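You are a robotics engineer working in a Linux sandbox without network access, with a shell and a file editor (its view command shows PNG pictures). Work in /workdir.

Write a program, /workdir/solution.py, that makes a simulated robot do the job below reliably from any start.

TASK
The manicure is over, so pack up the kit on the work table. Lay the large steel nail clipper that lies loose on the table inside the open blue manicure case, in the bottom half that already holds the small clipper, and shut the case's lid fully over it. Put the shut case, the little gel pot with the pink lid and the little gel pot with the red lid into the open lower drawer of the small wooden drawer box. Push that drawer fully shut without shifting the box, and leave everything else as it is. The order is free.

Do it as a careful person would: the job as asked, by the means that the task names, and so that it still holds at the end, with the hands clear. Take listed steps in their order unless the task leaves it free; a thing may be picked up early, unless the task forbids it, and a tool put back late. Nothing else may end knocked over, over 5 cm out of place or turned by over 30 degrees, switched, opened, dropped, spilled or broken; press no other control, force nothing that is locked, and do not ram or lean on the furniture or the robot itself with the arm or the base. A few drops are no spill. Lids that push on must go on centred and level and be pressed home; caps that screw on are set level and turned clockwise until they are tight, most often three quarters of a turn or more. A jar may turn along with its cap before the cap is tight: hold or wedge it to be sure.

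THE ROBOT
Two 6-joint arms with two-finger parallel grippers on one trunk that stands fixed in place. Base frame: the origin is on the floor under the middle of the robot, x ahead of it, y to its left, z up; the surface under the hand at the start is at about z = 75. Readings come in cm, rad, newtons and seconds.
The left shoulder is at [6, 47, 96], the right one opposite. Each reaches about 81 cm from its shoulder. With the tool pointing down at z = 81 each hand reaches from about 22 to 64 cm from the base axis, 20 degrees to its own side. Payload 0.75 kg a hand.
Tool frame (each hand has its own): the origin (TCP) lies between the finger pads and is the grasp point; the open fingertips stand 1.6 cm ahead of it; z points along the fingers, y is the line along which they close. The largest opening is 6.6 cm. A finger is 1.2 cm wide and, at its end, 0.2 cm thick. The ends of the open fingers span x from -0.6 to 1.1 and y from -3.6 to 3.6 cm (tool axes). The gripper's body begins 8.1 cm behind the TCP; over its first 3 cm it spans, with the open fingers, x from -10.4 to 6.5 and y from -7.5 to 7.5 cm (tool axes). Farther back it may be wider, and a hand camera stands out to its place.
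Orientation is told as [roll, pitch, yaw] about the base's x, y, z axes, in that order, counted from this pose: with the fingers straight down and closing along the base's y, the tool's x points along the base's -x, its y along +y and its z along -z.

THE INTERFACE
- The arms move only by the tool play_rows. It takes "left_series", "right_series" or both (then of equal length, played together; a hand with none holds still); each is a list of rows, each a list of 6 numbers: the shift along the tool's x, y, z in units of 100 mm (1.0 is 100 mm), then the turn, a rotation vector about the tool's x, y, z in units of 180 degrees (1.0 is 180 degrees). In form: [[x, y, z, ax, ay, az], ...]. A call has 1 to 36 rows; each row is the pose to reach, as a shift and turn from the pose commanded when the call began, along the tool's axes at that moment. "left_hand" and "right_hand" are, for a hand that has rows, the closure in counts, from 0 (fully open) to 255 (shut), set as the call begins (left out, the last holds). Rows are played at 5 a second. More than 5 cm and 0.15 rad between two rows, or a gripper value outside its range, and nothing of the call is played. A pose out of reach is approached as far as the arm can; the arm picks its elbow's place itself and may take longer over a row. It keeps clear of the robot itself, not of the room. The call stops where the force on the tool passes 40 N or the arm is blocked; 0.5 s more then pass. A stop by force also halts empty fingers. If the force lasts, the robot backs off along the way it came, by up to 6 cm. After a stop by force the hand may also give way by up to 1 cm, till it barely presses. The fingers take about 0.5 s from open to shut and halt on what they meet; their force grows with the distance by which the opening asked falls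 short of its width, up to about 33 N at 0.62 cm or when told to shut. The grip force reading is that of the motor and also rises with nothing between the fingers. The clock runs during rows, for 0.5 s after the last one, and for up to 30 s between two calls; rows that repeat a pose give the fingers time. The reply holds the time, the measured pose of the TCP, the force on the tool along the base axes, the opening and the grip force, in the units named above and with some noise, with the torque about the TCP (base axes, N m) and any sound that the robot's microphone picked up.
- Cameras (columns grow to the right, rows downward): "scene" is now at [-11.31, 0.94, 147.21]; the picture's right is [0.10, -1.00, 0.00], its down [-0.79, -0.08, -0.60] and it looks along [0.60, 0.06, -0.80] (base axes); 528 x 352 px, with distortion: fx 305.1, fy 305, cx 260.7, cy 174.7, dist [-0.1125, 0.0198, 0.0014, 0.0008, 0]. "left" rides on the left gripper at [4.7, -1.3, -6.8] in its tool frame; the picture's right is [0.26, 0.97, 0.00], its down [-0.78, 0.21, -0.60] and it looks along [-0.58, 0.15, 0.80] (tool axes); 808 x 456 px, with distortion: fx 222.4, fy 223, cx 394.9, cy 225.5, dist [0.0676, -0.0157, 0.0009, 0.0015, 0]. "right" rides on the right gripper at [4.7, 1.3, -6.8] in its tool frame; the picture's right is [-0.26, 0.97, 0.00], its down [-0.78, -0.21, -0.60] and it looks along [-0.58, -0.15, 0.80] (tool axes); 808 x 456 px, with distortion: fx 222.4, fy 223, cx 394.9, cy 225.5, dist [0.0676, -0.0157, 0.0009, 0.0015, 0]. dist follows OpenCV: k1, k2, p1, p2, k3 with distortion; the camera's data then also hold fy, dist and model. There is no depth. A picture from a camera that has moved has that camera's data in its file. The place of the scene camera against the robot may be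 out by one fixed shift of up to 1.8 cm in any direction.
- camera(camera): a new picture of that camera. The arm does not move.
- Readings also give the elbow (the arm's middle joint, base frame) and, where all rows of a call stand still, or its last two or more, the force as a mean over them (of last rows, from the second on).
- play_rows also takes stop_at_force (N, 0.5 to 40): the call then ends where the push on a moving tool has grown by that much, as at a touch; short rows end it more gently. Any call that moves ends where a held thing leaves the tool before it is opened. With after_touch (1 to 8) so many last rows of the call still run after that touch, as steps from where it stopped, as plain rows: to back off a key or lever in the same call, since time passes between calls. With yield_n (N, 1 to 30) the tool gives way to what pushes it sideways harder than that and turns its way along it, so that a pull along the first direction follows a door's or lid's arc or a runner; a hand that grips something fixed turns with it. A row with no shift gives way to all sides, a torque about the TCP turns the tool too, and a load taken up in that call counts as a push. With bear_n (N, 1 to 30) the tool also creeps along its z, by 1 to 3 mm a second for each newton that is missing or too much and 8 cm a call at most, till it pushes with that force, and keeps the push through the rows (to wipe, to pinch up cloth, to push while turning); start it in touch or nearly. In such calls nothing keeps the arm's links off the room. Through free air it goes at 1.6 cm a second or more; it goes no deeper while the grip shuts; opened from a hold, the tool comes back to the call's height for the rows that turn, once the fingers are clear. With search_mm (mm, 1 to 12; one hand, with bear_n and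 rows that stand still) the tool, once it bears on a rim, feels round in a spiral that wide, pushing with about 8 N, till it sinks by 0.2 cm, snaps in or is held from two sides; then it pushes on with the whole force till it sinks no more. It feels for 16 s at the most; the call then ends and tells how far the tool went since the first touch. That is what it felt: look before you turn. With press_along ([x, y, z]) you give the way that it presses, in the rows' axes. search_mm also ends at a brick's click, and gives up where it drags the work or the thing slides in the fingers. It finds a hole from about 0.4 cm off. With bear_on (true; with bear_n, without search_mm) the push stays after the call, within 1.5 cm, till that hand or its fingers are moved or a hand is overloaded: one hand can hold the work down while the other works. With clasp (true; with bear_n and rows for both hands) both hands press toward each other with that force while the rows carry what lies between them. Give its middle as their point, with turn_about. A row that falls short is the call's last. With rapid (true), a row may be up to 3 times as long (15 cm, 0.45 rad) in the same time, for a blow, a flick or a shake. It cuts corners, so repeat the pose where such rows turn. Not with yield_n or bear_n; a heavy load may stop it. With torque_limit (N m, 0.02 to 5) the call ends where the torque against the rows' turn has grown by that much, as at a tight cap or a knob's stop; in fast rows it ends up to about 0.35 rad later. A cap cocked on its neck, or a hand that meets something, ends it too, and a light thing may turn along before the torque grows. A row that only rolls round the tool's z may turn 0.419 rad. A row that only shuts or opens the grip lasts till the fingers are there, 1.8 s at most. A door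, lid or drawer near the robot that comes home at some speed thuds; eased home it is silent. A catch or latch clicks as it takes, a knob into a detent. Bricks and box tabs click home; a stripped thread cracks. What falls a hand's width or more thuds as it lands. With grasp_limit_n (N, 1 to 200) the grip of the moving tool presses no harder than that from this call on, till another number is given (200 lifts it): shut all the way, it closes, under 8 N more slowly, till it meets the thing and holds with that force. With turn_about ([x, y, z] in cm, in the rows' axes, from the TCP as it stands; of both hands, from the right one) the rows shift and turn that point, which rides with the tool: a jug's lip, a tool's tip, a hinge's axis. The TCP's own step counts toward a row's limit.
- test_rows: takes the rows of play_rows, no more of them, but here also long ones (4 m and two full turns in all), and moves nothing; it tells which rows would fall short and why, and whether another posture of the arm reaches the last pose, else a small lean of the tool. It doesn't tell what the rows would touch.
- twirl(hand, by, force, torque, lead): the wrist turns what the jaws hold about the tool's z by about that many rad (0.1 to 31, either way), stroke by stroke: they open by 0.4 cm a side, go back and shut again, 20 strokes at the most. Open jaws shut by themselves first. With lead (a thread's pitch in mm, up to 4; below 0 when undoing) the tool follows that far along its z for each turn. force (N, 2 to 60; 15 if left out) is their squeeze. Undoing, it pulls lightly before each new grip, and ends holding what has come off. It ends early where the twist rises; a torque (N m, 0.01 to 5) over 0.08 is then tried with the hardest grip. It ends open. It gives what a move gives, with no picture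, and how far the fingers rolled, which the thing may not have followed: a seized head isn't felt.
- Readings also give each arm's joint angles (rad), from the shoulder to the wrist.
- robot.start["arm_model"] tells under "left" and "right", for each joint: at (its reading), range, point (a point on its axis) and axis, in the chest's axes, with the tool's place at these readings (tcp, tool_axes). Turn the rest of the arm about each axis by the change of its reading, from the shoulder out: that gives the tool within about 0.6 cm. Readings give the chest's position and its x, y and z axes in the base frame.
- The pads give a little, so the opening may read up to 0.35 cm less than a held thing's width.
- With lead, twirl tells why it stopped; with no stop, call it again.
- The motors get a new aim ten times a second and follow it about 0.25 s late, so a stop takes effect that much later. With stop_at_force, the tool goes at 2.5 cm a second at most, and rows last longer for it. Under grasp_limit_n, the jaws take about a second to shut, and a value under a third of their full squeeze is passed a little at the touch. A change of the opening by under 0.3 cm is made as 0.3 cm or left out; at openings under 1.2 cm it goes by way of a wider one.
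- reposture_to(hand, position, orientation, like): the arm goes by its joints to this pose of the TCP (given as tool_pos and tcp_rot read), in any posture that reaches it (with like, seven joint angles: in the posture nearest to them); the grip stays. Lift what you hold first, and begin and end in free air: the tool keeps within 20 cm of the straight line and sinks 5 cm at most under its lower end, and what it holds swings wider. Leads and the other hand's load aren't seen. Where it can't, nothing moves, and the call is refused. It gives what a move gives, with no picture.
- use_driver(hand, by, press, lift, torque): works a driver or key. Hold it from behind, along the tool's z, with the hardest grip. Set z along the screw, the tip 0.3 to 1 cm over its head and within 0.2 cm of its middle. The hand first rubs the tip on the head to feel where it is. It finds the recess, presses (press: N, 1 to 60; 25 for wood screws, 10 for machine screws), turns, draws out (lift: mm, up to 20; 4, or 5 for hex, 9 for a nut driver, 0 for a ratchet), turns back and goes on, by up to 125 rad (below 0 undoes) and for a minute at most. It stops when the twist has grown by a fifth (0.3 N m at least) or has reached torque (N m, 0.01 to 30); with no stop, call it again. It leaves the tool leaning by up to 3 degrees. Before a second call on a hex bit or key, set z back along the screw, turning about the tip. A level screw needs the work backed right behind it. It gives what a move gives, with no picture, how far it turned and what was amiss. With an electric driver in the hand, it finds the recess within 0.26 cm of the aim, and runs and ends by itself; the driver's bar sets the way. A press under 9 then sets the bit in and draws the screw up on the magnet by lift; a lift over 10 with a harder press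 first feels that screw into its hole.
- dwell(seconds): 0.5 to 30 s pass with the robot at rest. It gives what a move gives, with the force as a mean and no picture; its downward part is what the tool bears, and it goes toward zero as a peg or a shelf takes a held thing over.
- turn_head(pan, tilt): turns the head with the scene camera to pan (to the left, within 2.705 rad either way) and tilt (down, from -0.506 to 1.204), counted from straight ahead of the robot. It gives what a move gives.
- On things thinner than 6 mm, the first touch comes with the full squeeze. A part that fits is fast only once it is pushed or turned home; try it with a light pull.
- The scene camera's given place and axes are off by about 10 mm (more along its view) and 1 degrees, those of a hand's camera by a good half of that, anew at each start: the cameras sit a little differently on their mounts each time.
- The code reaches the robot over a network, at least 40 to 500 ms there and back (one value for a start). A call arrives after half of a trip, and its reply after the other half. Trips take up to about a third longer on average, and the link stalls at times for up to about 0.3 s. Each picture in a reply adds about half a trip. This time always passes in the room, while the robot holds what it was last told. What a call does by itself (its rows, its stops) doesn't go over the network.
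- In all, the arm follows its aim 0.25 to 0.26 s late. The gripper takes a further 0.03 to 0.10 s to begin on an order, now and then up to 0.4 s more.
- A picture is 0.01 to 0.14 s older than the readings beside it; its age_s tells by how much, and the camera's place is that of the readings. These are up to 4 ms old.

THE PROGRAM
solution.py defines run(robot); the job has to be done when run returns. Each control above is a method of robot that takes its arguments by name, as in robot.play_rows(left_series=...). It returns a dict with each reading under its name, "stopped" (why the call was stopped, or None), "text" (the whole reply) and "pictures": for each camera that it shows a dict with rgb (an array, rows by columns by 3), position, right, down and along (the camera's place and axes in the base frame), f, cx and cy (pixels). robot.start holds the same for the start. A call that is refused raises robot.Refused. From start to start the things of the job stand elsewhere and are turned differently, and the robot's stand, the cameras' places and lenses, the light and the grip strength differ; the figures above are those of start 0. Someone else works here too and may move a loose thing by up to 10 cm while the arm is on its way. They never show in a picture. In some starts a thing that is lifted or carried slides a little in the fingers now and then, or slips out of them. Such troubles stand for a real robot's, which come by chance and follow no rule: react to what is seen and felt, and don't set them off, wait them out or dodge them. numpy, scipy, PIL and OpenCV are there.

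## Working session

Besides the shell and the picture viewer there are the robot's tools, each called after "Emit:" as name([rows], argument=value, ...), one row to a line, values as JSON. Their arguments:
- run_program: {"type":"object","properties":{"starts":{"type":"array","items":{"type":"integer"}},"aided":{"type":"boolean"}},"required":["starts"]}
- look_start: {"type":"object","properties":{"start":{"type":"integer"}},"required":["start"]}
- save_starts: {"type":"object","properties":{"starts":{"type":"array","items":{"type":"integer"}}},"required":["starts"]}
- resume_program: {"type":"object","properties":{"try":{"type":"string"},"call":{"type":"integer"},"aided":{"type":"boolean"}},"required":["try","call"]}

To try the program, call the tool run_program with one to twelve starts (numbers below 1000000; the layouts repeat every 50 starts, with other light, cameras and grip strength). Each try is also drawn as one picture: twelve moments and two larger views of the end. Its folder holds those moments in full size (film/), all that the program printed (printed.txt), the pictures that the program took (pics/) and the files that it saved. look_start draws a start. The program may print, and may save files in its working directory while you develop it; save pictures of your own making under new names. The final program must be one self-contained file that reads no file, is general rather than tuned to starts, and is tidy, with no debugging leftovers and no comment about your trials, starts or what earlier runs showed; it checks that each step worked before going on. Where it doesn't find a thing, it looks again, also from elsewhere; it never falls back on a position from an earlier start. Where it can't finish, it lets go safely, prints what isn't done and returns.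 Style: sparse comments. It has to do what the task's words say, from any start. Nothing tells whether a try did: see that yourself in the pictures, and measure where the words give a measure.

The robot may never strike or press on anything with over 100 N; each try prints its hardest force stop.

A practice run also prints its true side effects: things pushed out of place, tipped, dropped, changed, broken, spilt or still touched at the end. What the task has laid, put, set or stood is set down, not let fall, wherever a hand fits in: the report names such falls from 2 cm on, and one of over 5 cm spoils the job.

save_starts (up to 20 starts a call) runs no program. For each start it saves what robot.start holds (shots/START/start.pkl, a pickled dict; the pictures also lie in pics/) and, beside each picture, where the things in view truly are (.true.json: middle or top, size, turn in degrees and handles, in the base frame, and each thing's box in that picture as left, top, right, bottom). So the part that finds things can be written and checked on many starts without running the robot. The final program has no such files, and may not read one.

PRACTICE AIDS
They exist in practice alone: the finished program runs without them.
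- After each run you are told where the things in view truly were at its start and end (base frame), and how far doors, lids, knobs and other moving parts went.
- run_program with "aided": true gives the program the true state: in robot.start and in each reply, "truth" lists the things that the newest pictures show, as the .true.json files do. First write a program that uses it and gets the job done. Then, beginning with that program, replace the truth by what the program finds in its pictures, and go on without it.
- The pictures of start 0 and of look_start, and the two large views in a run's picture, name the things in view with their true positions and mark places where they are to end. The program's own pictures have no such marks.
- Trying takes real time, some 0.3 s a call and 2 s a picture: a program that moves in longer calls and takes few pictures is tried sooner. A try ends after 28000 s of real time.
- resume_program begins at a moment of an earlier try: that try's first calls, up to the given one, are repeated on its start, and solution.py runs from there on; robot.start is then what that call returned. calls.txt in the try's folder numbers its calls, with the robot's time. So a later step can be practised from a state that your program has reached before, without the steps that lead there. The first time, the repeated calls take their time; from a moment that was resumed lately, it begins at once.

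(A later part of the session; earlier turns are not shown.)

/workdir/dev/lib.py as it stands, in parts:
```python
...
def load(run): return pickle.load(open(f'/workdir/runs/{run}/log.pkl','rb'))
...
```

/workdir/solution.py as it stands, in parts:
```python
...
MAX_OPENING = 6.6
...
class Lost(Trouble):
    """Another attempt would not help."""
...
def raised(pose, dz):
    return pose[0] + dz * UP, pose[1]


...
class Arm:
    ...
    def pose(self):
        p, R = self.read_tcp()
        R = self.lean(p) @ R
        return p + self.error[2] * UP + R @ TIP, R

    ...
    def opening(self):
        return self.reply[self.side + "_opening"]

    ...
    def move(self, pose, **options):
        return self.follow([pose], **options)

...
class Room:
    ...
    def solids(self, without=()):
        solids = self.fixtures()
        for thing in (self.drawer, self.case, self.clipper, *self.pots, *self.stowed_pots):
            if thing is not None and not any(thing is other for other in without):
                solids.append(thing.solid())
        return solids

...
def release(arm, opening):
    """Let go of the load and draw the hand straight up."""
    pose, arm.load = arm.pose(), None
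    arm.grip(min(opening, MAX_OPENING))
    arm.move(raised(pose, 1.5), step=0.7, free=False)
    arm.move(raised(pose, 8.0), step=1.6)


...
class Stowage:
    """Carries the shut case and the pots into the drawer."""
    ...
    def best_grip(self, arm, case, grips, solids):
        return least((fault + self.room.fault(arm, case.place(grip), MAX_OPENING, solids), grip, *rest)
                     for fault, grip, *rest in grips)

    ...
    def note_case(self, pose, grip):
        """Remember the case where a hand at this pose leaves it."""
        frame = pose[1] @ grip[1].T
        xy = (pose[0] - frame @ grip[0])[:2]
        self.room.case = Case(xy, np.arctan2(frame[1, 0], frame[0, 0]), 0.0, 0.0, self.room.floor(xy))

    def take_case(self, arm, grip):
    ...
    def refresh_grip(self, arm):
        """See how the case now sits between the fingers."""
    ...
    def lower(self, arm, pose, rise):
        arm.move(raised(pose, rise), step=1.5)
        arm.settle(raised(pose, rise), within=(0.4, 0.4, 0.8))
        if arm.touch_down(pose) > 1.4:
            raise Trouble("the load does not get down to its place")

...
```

View /workdir/dev/b.png

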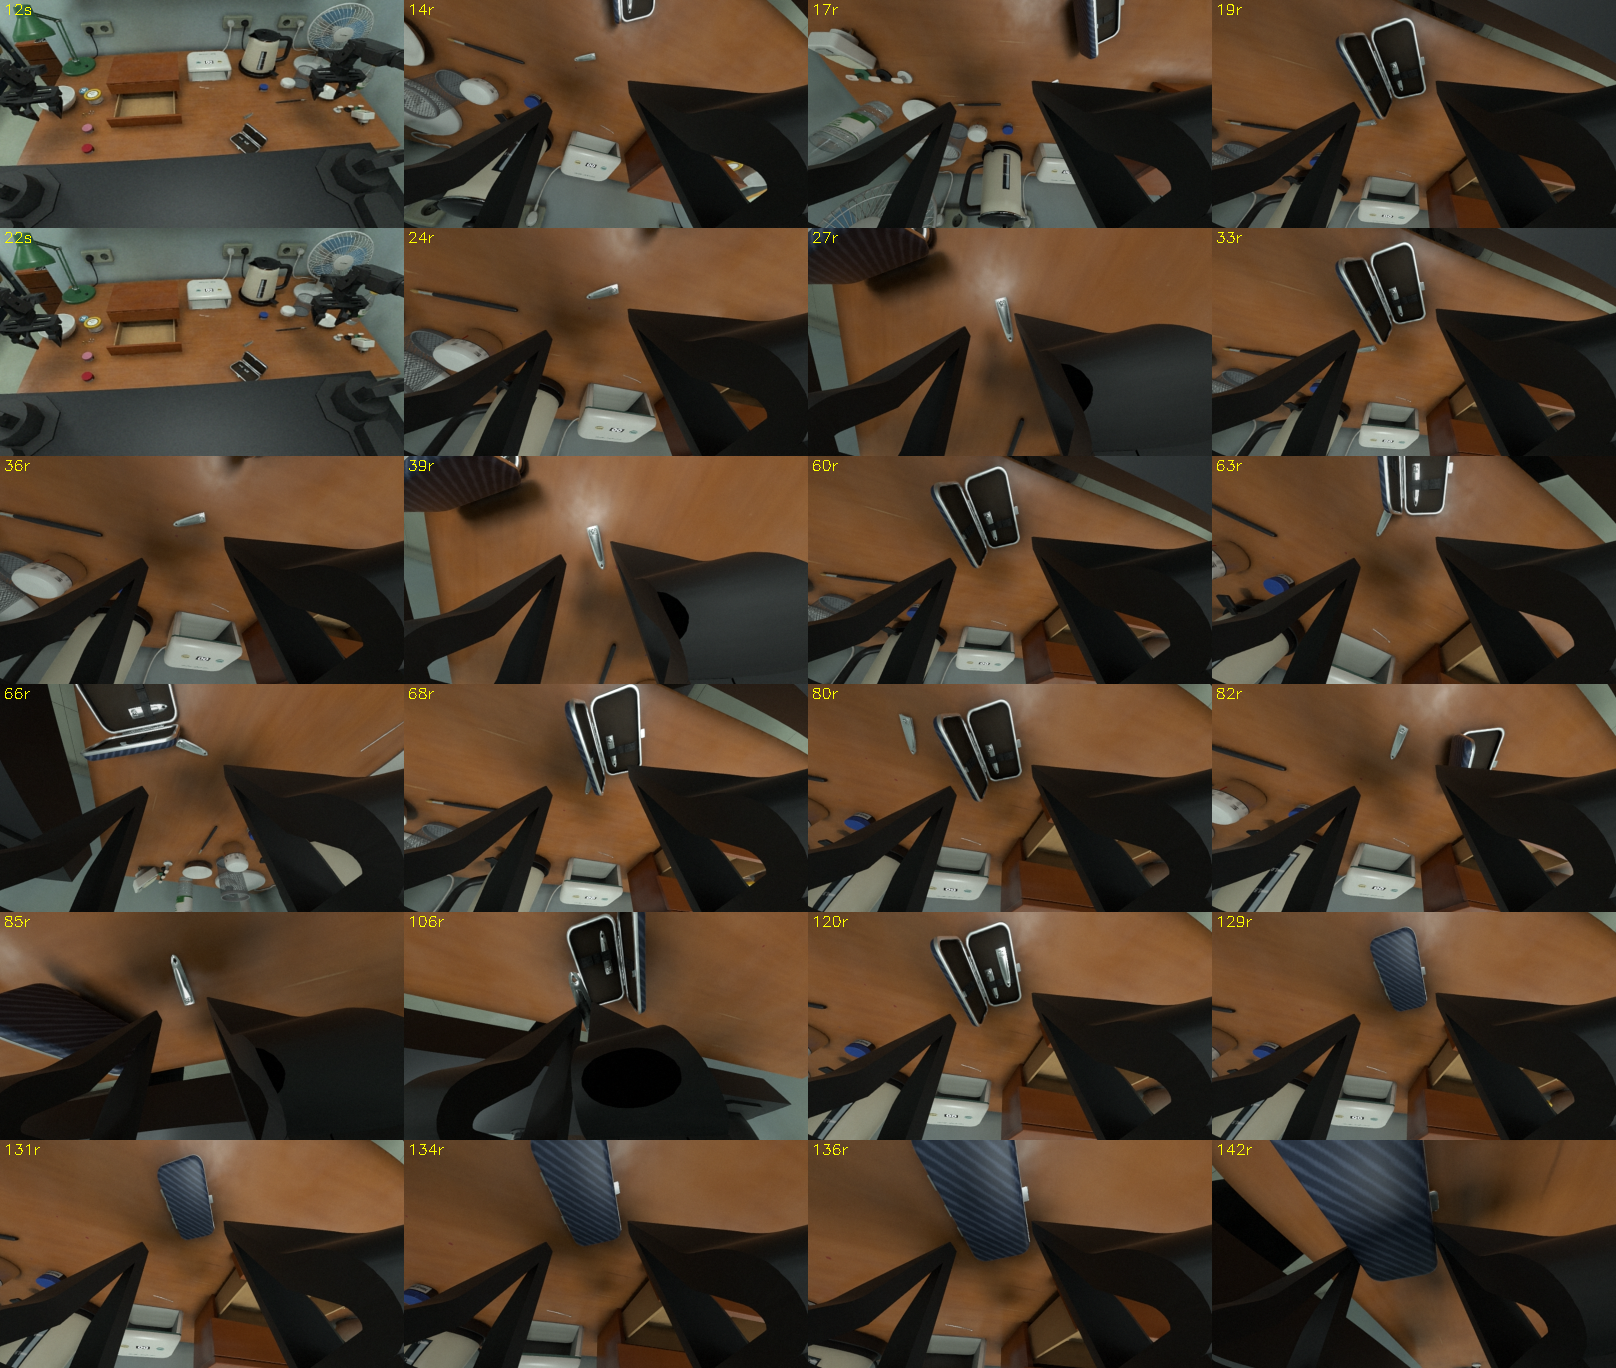

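View /workdir/dev/a.png

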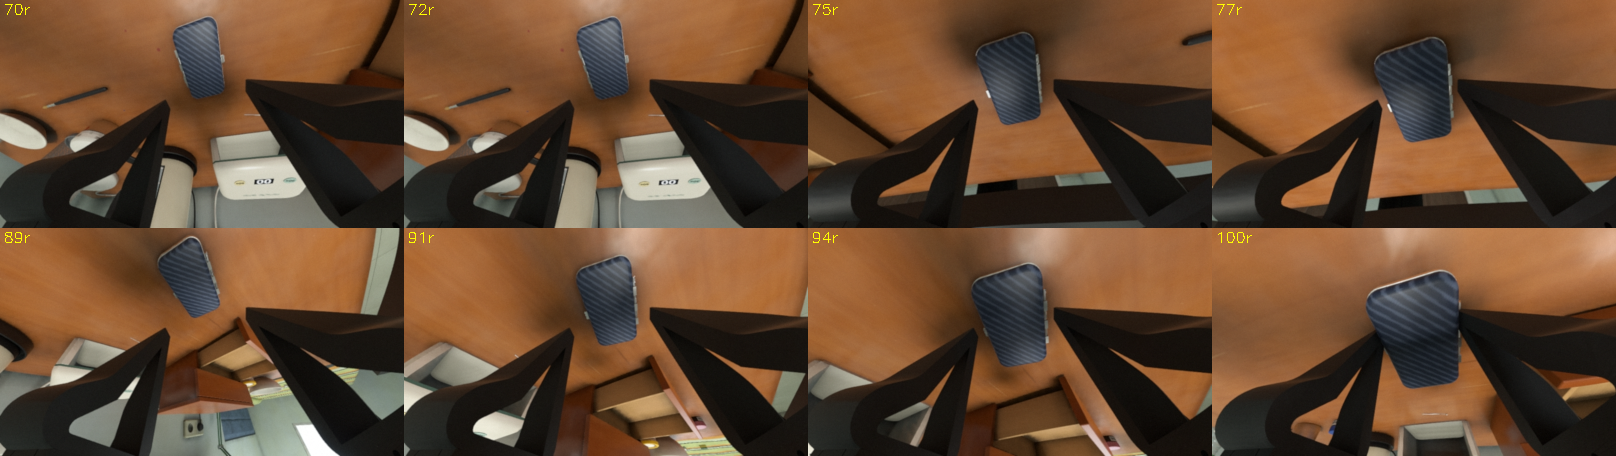

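```bash
cd /workdir/dev; cat src/85_stow.py
```

```text
CASE_SPOT = np.array([-6.6, -4.3, 0.0])
POT_SPOTS = np.array([[-5.0, 5.0, 0.0], [-10.0, 4.0, 0.0]])
TILTS = np.array([-38, -25, -10, 0, 15, 35, 50]) * DEG


class Stowage:
    """Carries the shut case and the pots into the drawer."""

    def __init__(self, room, search, left, right):
        self.room, self.search, self.left, self.right = room, search, left, right
        self.too_far, self.case_set_down = False, False
        self.pot_places, self.pot_fell = [], False

    def case_spot(self, yaw):
        drawer = self.room.drawer
        return Case(drawer.world(CASE_SPOT)[:2], drawer.yaw + yaw, 0.0, 0.0, FLOOR)

    def stowing_grips(self):
        """The left hand's grips on the case that suit the drawer, each with its fault and the case's turn there."""
        room = self.room
        solids = room.solids(without=(room.case,))
        options = [least((room.fault(self.left, self.case_spot(yaw).place(grip), MAX_OPENING, solids), grip, yaw)
                         for yaw in FLIPS) for grip in CASE_GRIPS]
        return [option for option in options if option[0] < least(options)[0] + 2.0]

    def best_grip(self, arm, case, grips, solids):
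        return least((fault + self.room.fault(arm, case.place(grip), MAX_OPENING, solids), grip, *rest)
                     for fault, grip, *rest in grips)

    def advance_case(self):
        """Bring the case a step nearer to its place. True once it lies in the drawer."""
        room, grips = self.room, self.stowing_grips()

        def stretch():
            return self.best_grip(self.left, room.case, grips, room.solids(without=(room.case,)))[0] - least(grips)[0]

        arm, other = (self.left, self.right) if room.drawer.holds(room.case.xy) or stretch() < 1.5 else (self.right, self.left)
        self.search.park(other)
        case = self.search.case(arm)
        if not case.is_shut():
            raise Lost("the case has sprung open")
        if room.drawer.holds(case.xy):
            if self.case_set_down or stretch() > 3.0:
                return True
            if arm is self.left:
                self.stow(case, grips)
        elif arm is self.left:
            self.too_far = stretch() > 2.2
            if not self.too_far:
                self.stow(case, grips)
        elif self.too_far or stretch() > 1.5:
            self.hand_over(case, grips)
        return False

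    def stow(self, case, grips):
        room, arm = self.room, self.left
        _, grip, yaw = self.best_grip(arm, case, grips, room.solids(without=(case,)))
        tip, R = self.case_spot(yaw).place(grip)
        if not any(self.search.into_drawer(arm, (tip + 11.0 * UP - 2.0 * heading(room.drawer.yaw), R))):
            raise Trouble("the drawer cannot be made out")
        self.take_case(arm, grip)
        self.set_case(arm, self.case_spot(yaw), 7.5)
        self.case_set_down = True

    def plan_handover(self, case, stowing):
        """Cost, the right hand's grip, and a place for the case where the left hand can take it."""
        room, arm = self.room, self.right
        solids = room.solids(without=(case,))
        grips = [(room.fault(arm, case.place(g), MAX_OPENING, solids) + 0.5 * tilt_of(g[1]), g) for g in CASE_GRIPS]
        grips = [option for option in grips if option[0] < least(grips)[0] + 0.8]
        best = (np.inf, None, None)
        for xy in sorted(grid(np.arange(24, 52, 2), np.arange(-16, 10, 2)), key=lambda xy: np.linalg.norm(xy - case.xy)):
            if max(np.linalg.norm(xy - a.shoulder[:2]) for a in (self.left, arm)) > 70 or room.drawer.holds(xy):
                continue
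            for yaw in np.arange(0, np.pi, np.pi / 8):
                spot = Case(xy, yaw, 0.0, 0.0)
                outline = spot.world(SHELL[::4])
                gap = room.gap(outline, solids)
                if gap < 2.5 or outline[:, 0].min() < room.edge + 1.5:
                    continue
                cost = excess(4.0, gap, 1.5) + 0.02 * np.linalg.norm(xy - case.xy)
                if cost + least(grips)[0] + least(stowing)[0] < best[0]:
                    cost += self.best_grip(self.left, spot, stowing, solids)[0]
                    for turned in (spot, replace(spot, yaw=yaw + np.pi)) * int(cost + least(grips)[0] < best[0]):
                        fault, grip = self.best_grip(arm, turned, grips, solids)
                        best = least([best, (cost + fault, grip, turned)])
        return best

    def hand_over(self, case, stowing):
        _, grip, spot = self.plan_handover(case, stowing)
        if spot is None:
            raise Lost("there is no place to hand the case over")
        self.take_case(self.right, grip)
        self.set_case(self.right, spot, 2.5)

    def set_case(self, arm, spot, rise):
        try:
            self.room.travel(arm, raised(spot.place(arm.load.grip), rise), height=TABLE + 2.0)
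            self.lower(arm, spot.place(self.refresh_grip(arm)), rise - 0.5)
        except Trouble:
            self.note_case(arm.load.origin if arm.holds() else arm.pose(), arm.load.grip)
            raise
        self.note_case(arm.pose(), arm.load.grip)
        release(arm, MAX_OPENING)

    def note_case(self, pose, grip):
        """Remember the case where a hand at this pose leaves it."""
        frame = pose[1] @ grip[1].T
        xy = (pose[0] - frame @ grip[0])[:2]
        self.room.case = Case(xy, np.arctan2(frame[1, 0], frame[0, 0]), 0.0, 0.0, self.room.floor(xy))

    def take_case(self, arm, grip):
        room, case = self.room, self.room.case
        room.travel(arm, raised(case.place(grip), 5.5), opening=MAX_OPENING, without=(case,))
        for height, radius in ((2.7, 2.5), (2.7, 0.0)):
            view = arm.look()
            seen, fix = find_shut_case(view, case, radius, case.floor) if radius else fit_shut_case(view, case)
            if seen.score < 0.6 or abs(wrap(seen.yaw - case.yaw)) > 0.5 or np.linalg.norm(seen.xy - case.xy) > 3.0:
                raise Trouble("the case is not where it was")
            arm.learn(view, fix)
            room.case = case = seen
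            arm.settle(raised(case.place(grip), height), within=(0.4, 0.12, 0.6))
        pose = case.place(grip)
        arm.move(pose, step=0.5)
        if (arm.miss(pose) > (0.9, 0.6, 0.6)).any():
            raise Trouble("the fingers did not get past the case")
        if not 5.4 < arm.grip(0.0) < 6.4:
            raise Trouble("the case was missed")
        tip, R = arm.pose()
        arm.load = Load((case.local(tip) * [1, 0, 1], grip[1]), SHUT_BLOCK, arm.opening(), (tip, R))
        room.case = None

    def refresh_grip(self, arm):
        """See how the case now sits between the fingers."""
        (place, axes), view = arm.load.grip, arm.look()
        tip, R = view.tip_pose()
        view = view.shifted(vec_of(axes @ R.T), np.zeros(3))
        view.load, view.spread = None, np.array([0.03, 0.15, 0.6])
        origin = view.tip_pose()[0] - place
        case, fix = fit_shut_case(view, Case(origin[:2], 0.0, 0.0, 0.0, origin[2] - 1.0))
        if case.score > 0.5:
            tip, R = view.fixed(fix).tip_pose()
            arm.load.grip = case.local(tip), case.axes().T @ R
        return arm.load.grip

    def lower(self, arm, pose, rise):
        arm.move(raised(pose, rise), step=1.5)
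        arm.settle(raised(pose, rise), within=(0.4, 0.4, 0.8))
        if arm.touch_down(pose) > 1.4:
            raise Trouble("the load does not get down to its place")

    def pot_spot(self, local):
        return Pot(self.room.drawer.world(local)[:2], FLOOR)

    def plan_pot(self, pot):
        """Fault, the hand's tilt, its yaw for taking the pot, the place in the drawer and its yaw there."""
        room, arm = self.room, self.left
        solids, yaws = room.solids(without=(pot,)), np.arange(12) * np.pi / 6
        rim = POT_RADIUS * np.array([heading(a) for a in yaws])

        def crowding(local):
            gap = room.gap(at(self.pot_spot(local).xy, FLOOR + 1) + rim, solids)
            return excess(1.1, gap, 0.3) + np.min(0.6 * np.linalg.norm(local - POT_SPOTS, axis=1) + [0, 0.4])

        places = []
        for cost, p in sorted(((crowding(p), p) for p in grid(np.arange(-11, -3), np.arange(-8, 9), [0])), key=lambda o: o[0]):
            if len(places) < 6 and all(np.linalg.norm(p - other) > 1.2 for _, other in places):
                places.append((cost, p))
        options = []
        for tilt in np.array([-30, -20, -10, 0, 10, 20, 30]) * DEG:
            put = least((cost + room.fault(arm, self.pot_spot(p).held(yaw, tilt), 4.6, solids), p, yaw)
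                        for cost, p in places for yaw in yaws)
            pick = least((room.fault(arm, pot.held(yaw, tilt), pot.jaw(), solids, 2.4) + 0.1 * abs(wrap(yaw - put[2])), yaw)
                         for yaw in yaws)
            options.append((pick[0] + put[0] + 0.3 * abs(tilt), tilt, pick[1], *put[1:]))
        return least(options)

    def advance_pots(self):
        """Put one more pot into the drawer, or stand up one that has fallen. True once two stand in it."""
        room, arm = self.room, self.left
        inside = self.search.pots_inside(arm, 2 if self.pot_fell else min(2, len(self.pot_places)))
        inside += [pot for pot in room.stowed_pots if pot.tipped and all(np.linalg.norm(pot.xy - p.xy) > 2.4 for p in inside)]
        strays = [pot for pot in inside if self.is_stray(pot)]
        room.stowed_pots = [pot for pot in inside if pot not in strays]
        if len(room.stowed_pots) >= 2:
            if any(pot.tipped for pot in room.stowed_pots):
                print("Not done: standing up a pot that lies in the drawer where the fingers do not fit round it.")
            return True
        room.pots = strays + [pot for pot in room.pots if not room.drawer.holds(pot.xy)]
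        try:
            pot = strays[0] if strays else self.search.pot(arm)
        except Lost:
            if self.pot_fell and len(self.pot_places) < 2:
                raise
            finished, self.pot_fell = self.pot_fell, True
            return finished
        try:
            self.right_pot(pot) if pot.tipped else self.stow_pot(pot)
        except Trouble:
            if arm.load is not None:
                self.pot_fell |= not arm.holds()
                room.pots.insert(0, Pot((arm.load.origin if arm.holds() else arm.pose())[0][:2]))
            raise
        return False

    def is_stray(self, pot):
        """Whether a pot has fallen into the drawer, rather than been set down, and the hand can get at it."""
        placed = any(np.linalg.norm(self.room.drawer.local(pot.centre()) - p) < 2.0 for p in self.pot_places)
        if not pot.tipped and (placed or not self.pot_fell):
            return False
        return least(self.pot_grips(pot, self.room.solids(without=(*self.room.pots, *self.room.stowed_pots))))[0] < 3.0

    def pot_grips(self, pot, solids):
        """Faults, yaws and tilts of the grips that are easy, or else of the least hard ones."""
        grips = [(self.room.fault(self.left, pot.held(*grip), pot.jaw(), solids), *grip) for grip in pot.grips(TILTS)]
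        return [grip for grip in grips if grip[0] < max(3.0, least(grips)[0] + 0.3)]

    def take_pot(self, pot, yaw, tilt):
        room, arm = self.room, self.left
        room.travel(arm, raised(pot.held(yaw, tilt), 5.0), opening=MAX_OPENING, without=(pot,))
        seen = self.search.sight_pot(arm, arm.look(), pot, 2.0)
        if seen is None or seen.tipped != pot.tipped or abs(wrap(seen.yaw - pot.yaw)) > 0.5:
            raise Trouble("the pot is not where it was")
        pose = seen.held(yaw + seen.yaw - pot.yaw, tilt)
        arm.move(raised(pose, 2.5), step=1.2, opening=pot.jaw())
        arm.settle(raised(pose, 2.5), within=(0.2, 0.3, 0.6))
        arm.move(pose, step=0.6)
        if not 3.1 < arm.grip(0.0) < 4.2:
            raise Trouble("the pot was missed")
        grip = (pose[0] - seen.centre()) @ seen.axes(), seen.axes().T @ pose[1]
        arm.load = Load(grip, POT_BLOCK, arm.opening(), arm.pose())
        room.pots.remove(seen)

    def stow_pot(self, pot):
        room, arm = self.room, self.left
        _, tilt, pick_yaw, place, put_yaw = self.plan_pot(pot)
        self.take_pot(pot, pick_yaw, tilt)
        room.travel(arm, raised(self.pot_spot(place + [-3, 0, 0]).held(put_yaw, tilt), 7.5))
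        self.search.sight_drawer(arm, arm.look(), 1.2)
        self.lower(arm, self.pot_spot(place).held(put_yaw, tilt), 7.0)
        self.pot_places.append(at(place, FLOOR + POT_HEIGHT / 2))
        release(arm, 4.7)

    def plan_righting(self, pot):
        """The hand's yaw and tilt for taking a fallen pot, and free ground and axes for setting it down nearer to upright."""
        room, arm = self.room, self.left
        solids, yaws = room.solids(without=(pot,)), np.arange(12) * np.pi / 6

        def unfitness(xy):
            gap = min(room.gap(at(xy, TABLE + 1)[None], solids), 2 * (xy[0] - room.edge))
            return excess(8.0, gap, 1.5) + arm.strain(Pot(xy).held(arm.bearing(xy), 0.0)) + 0.05 * np.linalg.norm(xy - pot.xy)

        ground = room.drawer.world(grid(np.arange(-31, -6, 3), np.arange(-27, 28, 3), [0]))[:, :2]
        places = sorted((xy for xy in ground if not room.drawer.holds(xy)), key=unfitness)[:8]
        puts = [least((unfitness(xy) + room.fault(arm, Pot(xy).held(yaw, tilt), 4.7, solids), xy, pointing(yaw, tilt))
                      for xy in places for yaw in yaws) for tilt in TILTS]
        options, grips = [], self.pot_grips(pot, solids)
        if least(grips)[0] > 6:
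            raise Lost("a fallen pot lies where the fingers do not fit round it")
        for fault, yaw, tilt in grips:
            for cost, xy, R in puts:
                tipped = np.arccos(np.clip((R @ pointing(yaw, tilt).T @ pot.axes())[2, 2], -1, 1))
                teeters = 42 * DEG < tipped < 75 * DEG or 108 * DEG < tipped < 150 * DEG
                options.append((fault + cost + 3 * tipped + 6 * teeters, yaw, tilt, xy, R))
        return least(options)[1:]

    def right_pot(self, pot):
        room, arm = self.room, self.left
        yaw, tilt, xy, R = self.plan_righting(pot)
        self.take_pot(pot, yaw, tilt)
        tip, axes = arm.load.grip
        lid = R @ axes[2]
        left = Pot(xy, TABLE, 0.0, np.arccos(np.clip(lid[2], -1, 1)), np.arctan2(lid[1], lid[0]))
        pose = left.centre() + R @ (tip @ axes), R
        room.travel(arm, raised(pose, 3.0), height=TABLE + 4.0)
        self.lower(arm, pose, 2.5)
        room.pots.insert(0, Pot(xy))
        release(arm, 4.7)
```

```bash
cd /workdir/dev; cat src/20_arm.py; cat harness.py; grep -l "held thing left" ../runs/*/printed.txt ../runs/*/out.txt 2>/dev/null | tr '\n' ' '
```

```text
@lru_cache(64)
def hand_points(opening, sign):
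    """Points on and between the fingers and on the rail, cameras and wrist, from the fingertips along the tool's axes."""
    fingers = [[x, side * (opening / 2 + 0.2 + 0.36 * back), 1.6 - back] for back in np.arange(0, 9.7, 1.2)
               for x in (max(-0.34 * back, -2), min(0.96 + 0.2 * back, 2)) for side in (1, -1)]
    between = grid([0.5], np.linspace(-opening / 2, opening / 2, 13), [1.6])
    rail = grid([-2, 2], np.linspace(-7.5, 7.5, 7), [-8.1, -11])
    box = grid([-10.6, -9, -7.5, -6, -4], [-2.1, 2.1], [-8.1, -10.5, -13])
    camera = grid([3.5, 5, 6.5], sign * 1.3 + np.array([-2, 2]), [-6.2, -8.5, -11])
    wrist = grid([-3, 3], [-3.5, 3.5], [-15, -19])
    return np.vstack([fingers, between, rail, box, camera, wrist]) - TIP


@dataclass(eq=False)
class Load:
    """What a hand holds: the hand's pose in the thing's frame, the thing's shape and where it came from."""
    grip: tuple
    blocks: np.ndarray
    width: float
    origin: tuple

    def points(self):
        corners = grid(*(np.linspace(a, b, 2 + int((b - a) / 2)) for a, b in self.blocks[0].T))
        return (corners - self.grip[0]) @ self.grip[1]


class Arm:
    """One arm, with its joints' dead band fed forward and its pose error taken out.

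    A pose is the true place of the fingertips and the tool's axes.
    """

    def __init__(self, robot, side):
        self.robot, self.side = robot, side
        self.sign = 1 if side == "right" else -1
        self.shoulder = np.array([6.0, -47.0 * self.sign, 96.0])
        self.reply = robot.start
        self.command = self.read_tcp()
        self.band = np.array([[-4, -3, -10, -2, -5, -5], [4, 36, 11, 2, 8, 4]]) / 1000
        self.error = np.array([0.0, 0.0, -0.2])
        self.error_spread = np.array([0.05, 0.05, 0.5])
        self.mount, self.load = nominal_mount(self.sign), None

    def forward(self, q):
        base = rot_z(self.sign * q[0])
        fore = base @ rot_y(q[1] + q[2] - np.pi / 2)
        wrist = self.shoulder + base @ rot_y(q[1] + ELBOW_BEND) @ UP * UPPER_ARM + fore[:, 0] * FOREARM
        R = fore @ rot_x(self.sign * q[3]) @ rot_y(q[4]) @ rot_x(self.sign * q[5]) @ FLANGE
        return wrist + R[:, 2] * HAND, R

    def inverse(self, p, R):
        w = p - R[:, 2] * HAND - self.shoulder
        d = min(max(np.linalg.norm(w), 5), UPPER_ARM + FOREARM - 0.05)
        lift = np.arccos((UPPER_ARM ** 2 + d * d - FOREARM ** 2) / (2 * UPPER_ARM * d))
        elbow = np.pi + ELBOW_BEND - np.arccos((UPPER_ARM ** 2 + FOREARM ** 2 - d * d) / (2 * UPPER_ARM * FOREARM))
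        turn, pitch = np.arctan2(w[1], w[0]), np.arctan2(np.hypot(w[0], w[1]), w[2]) - lift - ELBOW_BEND
        M = (rot_z(turn) @ rot_y(pitch + elbow - np.pi / 2)).T @ R @ FLANGE.T
        return np.array([self.sign * turn, pitch, elbow, self.sign * np.arctan2(M[1, 0], -M[2, 0]),
                         np.arccos(min(max(M[0, 0], -1), 1)), self.sign * np.arctan2(M[0, 1], M[0, 2])])

    def strain(self, pose):
        """Zero for an easy pose, about three at the limits of reach and joints."""
        tip, R = pose
        p = tip - R @ TIP
        q, reach = self.inverse(p, R), np.linalg.norm(p - R[:, 2] * HAND - self.shoulder)
        return (excess(reach, 56, 1.4) + excess(q[2], 2.85, 0.08) + excess(abs(q[3]), 0.9, 0.3) + excess(0.65, q[4], 0.1)
                + excess(q[4], 1.95, 0.08) + excess(abs(q[5]), 2.7, 0.1))

    def bearing(self, p):
        return np.arctan2(p[1] - self.shoulder[1], p[0] - self.shoulder[0])

    def read_tcp(self):
        angles = self.reply[self.side + "_tcp_rot"]
        return np.array(self.reply[self.side + "_tool_pos"]), Rotation.from_euler("xyz", angles).as_matrix() @ DOWN

    def lean(self, p):
        return rot_vec(rot_z(self.bearing(p)) @ at(self.error, 0.0))

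    def pose(self):
        p, R = self.read_tcp()
        R = self.lean(p) @ R
        return p + self.error[2] * UP + R @ TIP, R

    def joints_for(self, pose):
        tip, R = pose
        return self.inverse(tip - R @ TIP - self.error[2] * UP, self.lean(tip).T @ R)

    def opening(self):
        return self.reply[self.side + "_opening"]

    def holds(self):
        return self.load is not None and self.opening() > 0.5 * self.load.width

    def play(self, tcps, opening=None):
        """Play commanded poses of the TCP. Gives what the replies said."""
        options, said = {}, ""
        if opening is not None:
            options[self.side + "_hand"] = int(round(255 * np.clip(1 - opening / MAX_OPENING, 0, 1)))
        for first in range(0, len(tcps), 36):
            p0, R0 = self.command
            part = tcps[first:first + 36]
            rows = [[*map(float, R0.T @ (p - p0) / 10), *map(float, vec_of(R0.T @ R) / np.pi)] for p, R in part]
            try:
                self.reply = self.robot.play_rows(**{self.side + "_series": rows}, **options)
            except self.robot.Refused as refusal:
                raise Trouble(f"a move was refused: {refusal}") from refusal
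            said += self.reply["text"]
            self.command = part[-1]
            if self.reply["stopped"] or "commanded pose is now the measured" in self.reply["text"]:
                self.command = self.read_tcp()
            if self.reply["stopped"]:
                raise Stopped(f"the {self.side} arm was stopped: {self.reply['stopped']}")
            if self.load is not None and not self.holds():
                raise Trouble(f"the {self.side} hand lost its load")
        return said

    def line(self, start, goal, step):
        """Joint angles along a straight line of the TCP."""
        (p0, R0), (p1, R1) = self.forward(start), self.forward(goal)
        n = int(np.ceil(max(np.linalg.norm(p1 - p0) / step, np.abs(goal - start)[3:].max() / 0.12, 1)))
        swing = np.cross(R0[:, 2], R1[:, 2])
        swing = unit(swing) * np.arctan2(np.linalg.norm(swing), R0[:, 2] @ R1[:, 2])
        path = []
        for t in np.arange(1, n + 1) / n:
            path.append(self.inverse(p0 + t * (p1 - p0), rot_vec(t * swing) @ R0))
            path[-1][5] = start[5] + t * (goal[5] - start[5])
        return path

    def follow(self, poses, step=3.0, opening=None, free=True):
        """Move through poses and ease in at the last. Free moves also refresh the dead band."""
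        path = [self.inverse(*self.read_tcp())]
        for pose in poses:
            path += self.line(path[-1], self.joints_for(pose), step)
        if np.abs(path[-1] - path[-2]).max() > 0.03:
            path[-1:] = [path[-2] + share * (path[-1] - path[-2]) for share in (0.6, 0.9, 1.0)]
        low, high = self.band
        lag = np.clip(wrap(path[0] - self.inverse(*self.command)), low, high)
        run, tcps, (p0, R0) = np.zeros(6), [], self.command
        for before, q in zip(path, path[1:]):
            d = q - before
            run = np.where(run * d > 0, run + d, np.where(np.abs(d) > 1e-4, d, run))
            lag = lag + np.clip(np.abs(run) / 0.0015, 0, 1) * (np.where(run > 0, low, high) - lag)
            p, R = self.forward(q - lag)
            w = vec_of(R0.T @ R)
            n = int(np.ceil(max(np.linalg.norm(p - p0) / 4.9, np.linalg.norm(w) / 0.147, 1e-9)))
            tcps += [(p0 + (p - p0) * k / n, R0 @ rot_vec(w * k / n)) for k in range(1, n + 1)]
            p0, R0 = p, R
        said = self.play(tcps, opening)
        seen = wrap(self.inverse(*self.read_tcp()) - self.inverse(*self.command))
        if free and np.abs(seen).max() < 0.09:
            gain = np.clip(np.abs(run) / 0.004, 0, 0.75)
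            self.band = self.band + gain * np.array([run > 0, run < 0]) * (seen - self.band)
        return said

    def move(self, pose, **options):
        return self.follow([pose], **options)

    def nudge(self, shift):
        """Carry the command a little further in the way that the joints already run."""
        self.play([(self.command[0] + shift, self.command[1])])

    def miss(self, pose):
        """How far the fingertips are off the pose: lengthwise, in the way they close, and in height."""
        off = self.pose()[0] - pose[0]
        across = unit(at(pose[1][:, 1], 0.0))
        return np.abs([off @ np.cross(across, UP), off @ across, off[2]])

    def settle(self, pose, within=(0.25, 0.2, 0.5), step=1.5):
        for _ in range(6):
            if (self.miss(pose) < within).all():
                return
            self.move(pose, step=step)
            if self.pose()[0][2] > pose[0][2] + 1.3:
                break
        if self.miss(pose).max() > 1.3:
            raise Trouble(f"the {self.side} hand does not get to its place")

    def touch_down(self, pose, beyond=1.3):
        """Lower the hand till it no longer follows. Gives how far above the pose it came to rest."""
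        self.move(raised(pose, 1.0), step=0.8, free=False)
        for dz in np.arange(0.6, -beyond, -0.35):
            before = self.pose()[0][2]
            self.move(raised(pose, dz), step=0.4, free=False)
            height = self.pose()[0][2]
            if height - pose[0][2] - dz > 0.3 and before - height < 0.16:
                break
        return self.pose()[0][2] - pose[0][2]

    def hover(self, pose):
        """Come off a surface that the fingertips touched at this pose, and back to a hair above it."""
        for dz in (1.7, 0.8, 0.35, 0.15, 0.05, -0.05, -0.15, -0.25):
            self.move(raised(pose, dz), step=0.5, free=False)
            if dz < 0.5 and self.pose()[0][2] < pose[0][2] + 0.1:
                return

    def grip(self, opening):
        self.play([self.command] * 4, opening)
        return self.opening()

    def reposture(self, pose):
        """Go by the joints, which also makes the commanded pose known exactly."""
        tip, R = pose
        p, angles = tip - R @ TIP, Rotation.from_matrix(R @ DOWN).as_euler("xyz")
        self.reply = self.robot.reposture_to(hand=self.side, position=p.tolist(), orientation=angles.tolist(),
                                             like=np.insert(self.inverse(p, R), 2, 0).tolist())
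        self.command = self.read_tcp() if self.reply["stopped"] else (p, R)

    def picture(self):
        return self.robot.camera(camera=self.side)["pictures"][self.side]

    def view(self, picture):
        """The picture with its camera put where it truly is, as far as that is known."""
        view = View(picture)
        place, axes = nominal_mount(self.sign)
        R = view.R @ axes.T
        p = view.t - R @ place
        view.tcp, view.tool = p + self.error[2] * UP, self.lean(p) @ R
        view.t, view.R = view.tcp + view.tool @ self.mount[0], view.tool @ self.mount[1]
        view.spread, view.opening = self.error_spread, self.opening()
        if self.load is not None:
            tip, axes = self.load.grip
            view.load = TIP - tip @ axes, axes.T, self.load.blocks + np.array([[-0.3], [0.3]])
        return view

    def look(self):
        return self.view(self.picture())

    def learn(self, view, fix):
        """Take over the lean and height that a fitted model gave for this view."""
        self.error = self.error + at(rot_z(-self.bearing(view.tcp)) @ at(fix, 0.0), fix[2])
        self.error_spread = np.array([0.012, 0.012, 0.2])

    def doubt(self):
        self.error_spread = np.maximum(self.error_spread, [0.025, 0.025, 0.4])


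import pickle as _pickle, time as _time, traceback as _tb
np.set_printoptions(suppress=True, linewidth=200, precision=2)
_out = None
def out(*a):
    global _out
    _out = _out or open('out.txt', 'w')
    print(*a, file=_out, flush=True)
def truth(x): return {k['name']: k for k in x['truth']}
def _f(x):
    if isinstance(x, Case): return f'Case({x.xy} yaw {x.yaw/DEG:.1f} lid {x.lid/DEG:.0f} fl {x.floor:.1f} s {x.score:.2f})'
    if isinstance(x, Drawer): return f'Drawer({x.xy} yaw {x.yaw/DEG:.1f} out {x.out:.2f} s {x.score:.2f})'
    if isinstance(x, Clipper): return f'Clipper({x.xy} yaw {x.yaw/DEG:.0f} s {x.score:.2f})'
    if isinstance(x, Pot): return f'Pot({x.xy} tip {x.tipped/DEG:.0f} yaw {x.yaw/DEG:.0f} s {x.score:.2f})'
    if isinstance(x, Arm): return x.side[0].upper() + str(x.error * [57.3, 57.3, 1])
    if isinstance(x, (tuple, list)): return '(' + ', '.join(_f(y) for y in x[:4]) + ')'
    if isinstance(x, np.ndarray) and x.shape == (3, 3): return 'R' + str(np.round(Rotation.from_matrix(x @ DOWN).as_euler('xyz') / DEG, 1))
    if isinstance(x, (float, np.floating)): return f'{x:.2f}'
    if isinstance(x, (np.ndarray, str, bool, int, type(None))): return str(x)
    return '.'
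def _trace(owner, name, before=False):
    f = getattr(owner, name) if owner else globals()[name]
    def g(*a, **k):
        if before: out('>>', name, *map(_f, a))
        try: r = f(*a, **k)
        except Trouble as e: out('!!', name, repr(e)); raise
        if not before: out('  =', name, *[_f(x) for x in a if isinstance(x, Arm)], _f(r))
        return r
    setattr(owner, name, g) if owner else globals().__setitem__(name, g)
for _o, _n in [(Search, 'sight_case'), (Search, 'sight_clipper'), (Search, 'sight_pot'), (Search, 'pots_inside'), (None, 'clipper_in_case'), (None, 'fit_shut_case'), (None, 'fit_drawer'), (None, 'fit_front'), (Closer, 'push'), (None, 'table_edge'), (None, 'find_mount'), (Arm, 'touch_down'), (Stowage, 'refresh_grip'), (Stowage, 'plan_righting')]: _trace(_o, _n)
for _o, _n in [(Kit, 'drag'), (Kit, 'lay_clipper'), (Kit, 'shut_lid'), (Kit, 'press_lid'), (Stowage, 'hand_over'), (Stowage, 'take_case'), (Stowage, 'set_case'), (Stowage, 'advance_pots'), (Stowage, 'lower'), (Stowage, 'right_pot'), (Job, 'let_go')]: _trace(_o, _n, True)
_WATCH = ('manicure case', 'blue manicure case lid', 'large nail clipper', 'pink gel pot', 'red gel pot', 'drawer box lower drawer', 'drawer box')
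class _Rec:
    def __init__(s, r): s.r = r; s.start = r.start; s.Refused = r.Refused; s.log = [r.start]; s.n = 0; s.T = {}; s.state = r.start; s.up(r.start)
    def up(s, x):
        if 'truth' not in x: return
        for n, t in truth(x).items():
            g = lambda t: [t.get(k) for k in ('centre', 'yaw', 'tilt', 'now') if k in t]
            if n in _WATCH and g(t) != g(s.T.get(n, {})): out('      T', n[-14:], *g(t))
            s.T[n] = t
    def __getattr__(s, name):
        def call(**k):
            x = getattr(s.r, name)(**k); s.n += 1
            y = {a: b for a, b in x.items() if a != 'text'}; y['call'] = (s.n, name); y['state'] = {a: b for a, b in s.state.items() if a not in ('pictures', 'truth', 'text', 'arm_model')}
            if 'clock' in x: s.state = x
            s.log.append(y)
            if name == 'camera': out(s.n, 'camera', k['camera'])
            elif name != 'test_rows':
                h = 'left' if 'left_series' in k or k.get('hand') == 'left' else 'right'
                extra = [l for l in x['text'].split('\n') if not l.startswith(('left_', 'right_', 'chest', 'head pan', 'clock', 'left joints', 'right joints', 'stops so far'))]
                out(s.n, name[:4], h[0], len(k.get(h + '_series', [])), x['clock'], x[h + '_tool_pos'], np.round(np.degrees(x[h + '_tcp_rot'])).astype(int), 'F', np.round(x[h + '_wrist_force']).astype(int), 'op', x[h + '_opening'], *extra)
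            s.up(x)
            return x
        return call
_look = Arm.look
def _look2(s):
    v = _look(s); d = {k: x for k, x in v.__dict__.items() if k not in ('rgb', 'smooth')}; s.robot.log[-1]['view'] = d; return v
Arm.look = _look2
_run = run
def run(robot):
    r = _Rec(robot)
    try: _run(r)
    except Exception: out(_tb.format_exc()); print(_tb.format_exc()[-600:])
    finally: _pickle.dump(r.log, open('log.pkl', 'wb'))
../runs/014_start13/printed.txt ../runs/015_start31/printed.txt ../runs/021_start28/printed.txt ../runs/021_start42/printed.txt ../runs/023_start48/printed.txt ../runs/028_start103/printed.txt ../runs/028_start131/printed.txt ../runs/030_start215/printed.txt ../runs/031_start1001/printed.txt ../runs/031_start1002/printed.txt ../runs/031_start1011/printed.txt ../runs/014_start13/out.txt ../runs/015_start31/out.txt ../runs/021_start28/out.txt ../runs/021_start42/out.txt ../runs/023_start48/out.txt ../runs/028_start103/out.txt ../runs/028_start131/out.txt 
```

```bash
cd /workdir/runs; for r in 028_start103 028_start131 021_start28 021_start42 023_start48 015_start31 014_start13; do echo "== $r"; grep -n -m1 -B5 -A4 "held thing left" $r/out.txt | cut -c1-230; done; grep -n "CASE_GRIPS" -A3 ../dev/src/40_case.py ../dev/src/80_kit.py | head -30
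```

```text
== 028_start103
189-  = fit_shut_case (Case([32.39  0.92] yaw 50.8 lid 0 fl 75.0 s 0.90), [ 0.   -0.   -0.01])
190-89 play l 6 135.6 [33.01, 1.81, 76.49] [  -1   20 -130] F [-1  1  6] op 6.59
191-90 play l 4 137.3 [33.01, 1.82, 76.45] [  -1   20 -130] F [0 2 7] op 5.9
192-      T icure case lid [32.2, 0.3, 76.8] 1.0
193->> set_case . L[ 0.84 -0.71  0.09] Case([48.84  5.79] yaw -0.3 lid 0 fl 76.6 s 0.00) 7.50
194:91 play l 6 139.9 [32.9, 1.93, 83.6] [  -2   20 -130] F [  7 -15   0] op 0.0 stopped in row 6 (left hand): the held thing left the tool; the commanded pose is now the measured one
195-      T manicure case [33.0, 2.4, 75.6] 48.0 1
196-      T icure case lid [33.0, 2.4, 76.8] 1.0
197-!! set_case Stopped('the left arm was stopped: stopped in row 6 (left hand): the held thing left the tool; the commanded pose is now the measured one')
198->> let_go .
== 028_start131
203-100 play l 6 192.5 [35.87, 1.25, 77.41] [   0   -4 -179] F [ 3 -3  4] op 6.6
204-101 play l 4 194.5 [35.88, 1.25, 77.36] [   0   -4 -179] F [ 13 -17   8] op 5.92
205-      T manicure case [37.9, 0.3, 75.5] -177.0 0
206-      T icure case lid [37.9, 0.3, 76.8] 1.0
207->> set_case . L[ 3.18 -2.63 -0.42] Case([49.93 16.19] yaw 178.1 lid 0 fl 76.6 s 0.00) 7.50
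208:102 play l 8 197.1 [35.88, 1.45, 83.7] [  -1   -4 -179] F [ 5 -9  2] op 0.0 stopped in row 5 (left hand): the held thing left the tool; the commanded pose is now the measured one
209-      T manicure case [37.6, 0.6, 75.5] -178.0 0
210-      T icure case lid [37.6, 0.6, 76.8] 1.0
211-!! set_case Stopped('the left arm was stopped: stopped in row 5 (left hand): the held thing left the tool; the commanded pose is now the measured one')
212->> let_go .
== 021_start28
208-109 play l 5 196.2 [22.49, 40.05, 76.97] [ 1 18  1] F [ 0 -1  7] op 5.97
209-110 play l 4 197.8 [22.5, 40.05, 76.95] [ 1 17  1] F [0 1 8] op 3.69
210-      T red gel pot [22.0, 40.0, 76.1] -90.0 0
211-111 play l 8 200.0 [22.67, 39.95, 85.55] [ 1 17  0] F [  0   0 -11] op 3.69
212-      T red gel pot [22.1, 39.9, 84.6] -90.0 1
213:112 play l 31 205.0 [31.93, 29.98, 85.76] [  2  21 -90] F [-2  2 -1] op 0.0 stopped in row 20 (left hand): the held thing left the tool; the commanded pose is now the measured one
214-      T red gel pot [29.5, 32.0, 76.9] -90.0 90
215-!! advance_pots Stopped('the left arm was stopped: stopped in row 20 (left hand): the held thing left the tool; the commanded pose is now the measured one')
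216->> let_go .
217->> advance_pots .
== 021_start42
129-      T icure case lid [48.4, -19.7, 76.8] 1.0
130->> set_case . R[-0.1   0.8  -0.28] Case([32.  0.] yaw 45.0 lid 0 fl 75.0 s 0.00) 2.50
131-67 play r 2 93.8 [47.33, -21.05, 78.52] [ 0 -1 53] F [  6   4 -10] op 5.93
132-      T manicure case [48.4, -19.7, 77.1] 54.0 1
133-      T icure case lid [48.4, -19.7, 78.4] 1.0
134:68 play r 20 96.8 [39.23, -11.31, 79.06] [ 0 -1 49] F [4 3 0] op 0.0 stopped in row 9 (right hand): the held thing left the tool; the commanded pose is now the measured one
135-      T manicure case [42.9, -13.6, 75.6] 51.0 1
136-      T icure case lid [42.9, -13.5, 76.8] 1.0
137-!! set_case Stopped('the right arm was stopped: stopped in row 9 (right hand): the held thing left the tool; the commanded pose is now the measured one')
138-!! hand_over Stopped('the right arm was stopped: stopped in row 9 (right hand): the held thing left the tool; the commanded pose is now the measured one')
== 023_start48
231-124 play l 6 273.5 [30.39, -2.89, 77.2] [  0  -1 -96] F [-9 20  4] op 6.59
232-125 play l 4 275.5 [30.47, -3.07, 77.21] [  0  -1 -96] F [-4  7  6] op 5.93
233-      T manicure case [30.7, -0.9, 75.5] 83.0 0
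234-      T icure case lid [30.7, -0.9, 76.8] 1.0
235->> set_case . L[ 0.35  0.85 -0.14] Case([45.25 11.53] yaw 3.2 lid 0 fl 76.6 s 0.00) 7.50
236:126 play l 8 278.0 [30.22, -2.96, 83.08] [  0  -1 -96] F [  7 -13   2] op 0.0 stopped in row 5 (left hand): the held thing left the tool; the commanded pose is now the measured one
237-      T manicure case [30.5, -0.6, 75.5] 82.0 0
238-      T icure case lid [30.5, -0.6, 76.8] 1.0
239-!! set_case Stopped('the left arm was stopped: stopped in row 5 (left hand): the held thing left the tool; the commanded pose is now the measured one')
240->> let_go .
== 015_start31
148-74 play l 6 142.5 [40.92, -3.64, 77.1] [ -3 -16 -57] F [-1  2  5] op 6.61
149-75 play l 4 144.2 [40.96, -3.71, 77.01] [ -3 -16 -57] F [-2  3  6] op 5.91
150-      T manicure case [41.3, -6.3, 75.5] 123.0 0
151-      T icure case lid [41.2, -6.3, 76.8] 1.0
152->> set_case . L[ 2.76 -3.73 -0.21] Case([49.66 16.17] yaw 177.6 lid 0 fl 76.6 s 0.00) 7.50
153:76 play l 8 146.9 [40.95, -3.61, 83.68] [ -3 -15 -57] F [ 0 -1 -1] op 0.0 stopped in row 7 (left hand): the held thing left the tool; the commanded pose is now the measured one
154-      T manicure case [41.0, -5.6, 75.5] 126.0 0
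155-      T icure case lid [41.0, -5.6, 76.8] 1.0
156-!! set_case Stopped('the left arm was stopped: stopped in row 7 (left hand): the held thing left the tool; the commanded pose is now the measured one')
157->> let_go .
== 014_start13
54-35 play r 2 73.2 [44.59, -25.74, 77.03] [ -3 -12 157] F [-4 -2  8] op 3.0
55-36 play r 2 74.4 [44.6, -25.73, 77.02] [ -3 -12 157] F [-4 -3 13] op 2.97
56-  = touch_down R[-2.8   0.92 -0.35] -0.04
57-37 play r 4 76.3 [44.67, -25.54, 77.03] [ -3 -11 157] F [-4 -2 12] op 1.14
58-      T e nail clipper [44.2, -25.5, 75.1] -22.0 0
59:38 play r 9 78.6 [44.51, -25.62, 82.82] [ -2 -12 157] F [ 1  0 -1] op 0.0 stopped in row 5 (right hand): the held thing left the tool; the commanded pose is now the measured one
60-      T e nail clipper [44.1, -25.7, 75.1] -24.0 0
61-!! lay_clipper Stopped('the right arm was stopped: stopped in row 5 (right hand): the held thing left the tool; the commanded pose is now the measured one')
62->> let_go .
63-39 play r 4 80.4 [44.52, -25.65, 82.83] [ -2 -12 158] F [-6 -2 -1] op 1.0
../dev/src/80_kit.py:3:CASE_GRIPS = [(np.array([x, 0.05, -0.7]), pointing(flip, tilt * DEG))
../dev/src/80_kit.py-4-              for x in (-1.9, 1.9) for flip in FLIPS for tilt in (-20, -10, 0, 10, 20, 30)]
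../dev/src/80_kit.py-5-
../dev/src/80_kit.py-6-
```

```bash
cd /workdir/dev; cat build.sh; cat > x8.py <<'E'

_stow = Stowage.stow
def _stow_many(self, case, grips):
    room, arm = self.room, self.left
    while getattr(self, 'lifts', 0) < 8:
        self.lifts = getattr(self, 'lifts', 0) + 1
        case = room.case
        _, grip, yaw = self.best_grip(arm, case, grips, room.solids(without=(case,)))
        self.take_case(arm, grip)
        print('lift', self.lifts, 'op', arm.opening(), 'grip', arm.reply['left_grip_force'], end=' ')
        origin = arm.load.origin
        try:
            arm.move(raised(origin, 7.0), step=1.0)
            g = self.refresh_grip(arm)
            print('held', np.round(g[0], 2), flush=True)
            self.lower(arm, origin, 2.0)
        except Trouble:
            self.note_case(origin, arm.load.grip)
            raise
        self.note_case(arm.pose(), arm.load.grip)
        release(arm, MAX_OPENING)
    raise Lost('test over')
Stowage.stow = _stow_many
E
./build.sh x8.py; tail -5 ../solution.py
```

```text
#!/bin/bash
cd /workdir/dev
python3 - "$@" <<'P'
import glob,sys
src='\n\n'.join(open(f).read() for f in sorted(glob.glob('src/*.py')))
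if sys.argv[1:]!=['final']:
    for f in sys.argv[1:]: src+='\n\n'+open(f).read()
    src+=open('harness.py').read()
compile(src,'solution.py','exec'); open('/workdir/solution.py','w').write(src)
P
def run(robot):
    r = _Rec(robot)
    try: _run(r)
    except Exception: out(_tb.format_exc()); print(_tb.format_exc()[-600:])
    finally: _pickle.dump(r.log, open('log.pkl', 'wb'))
```

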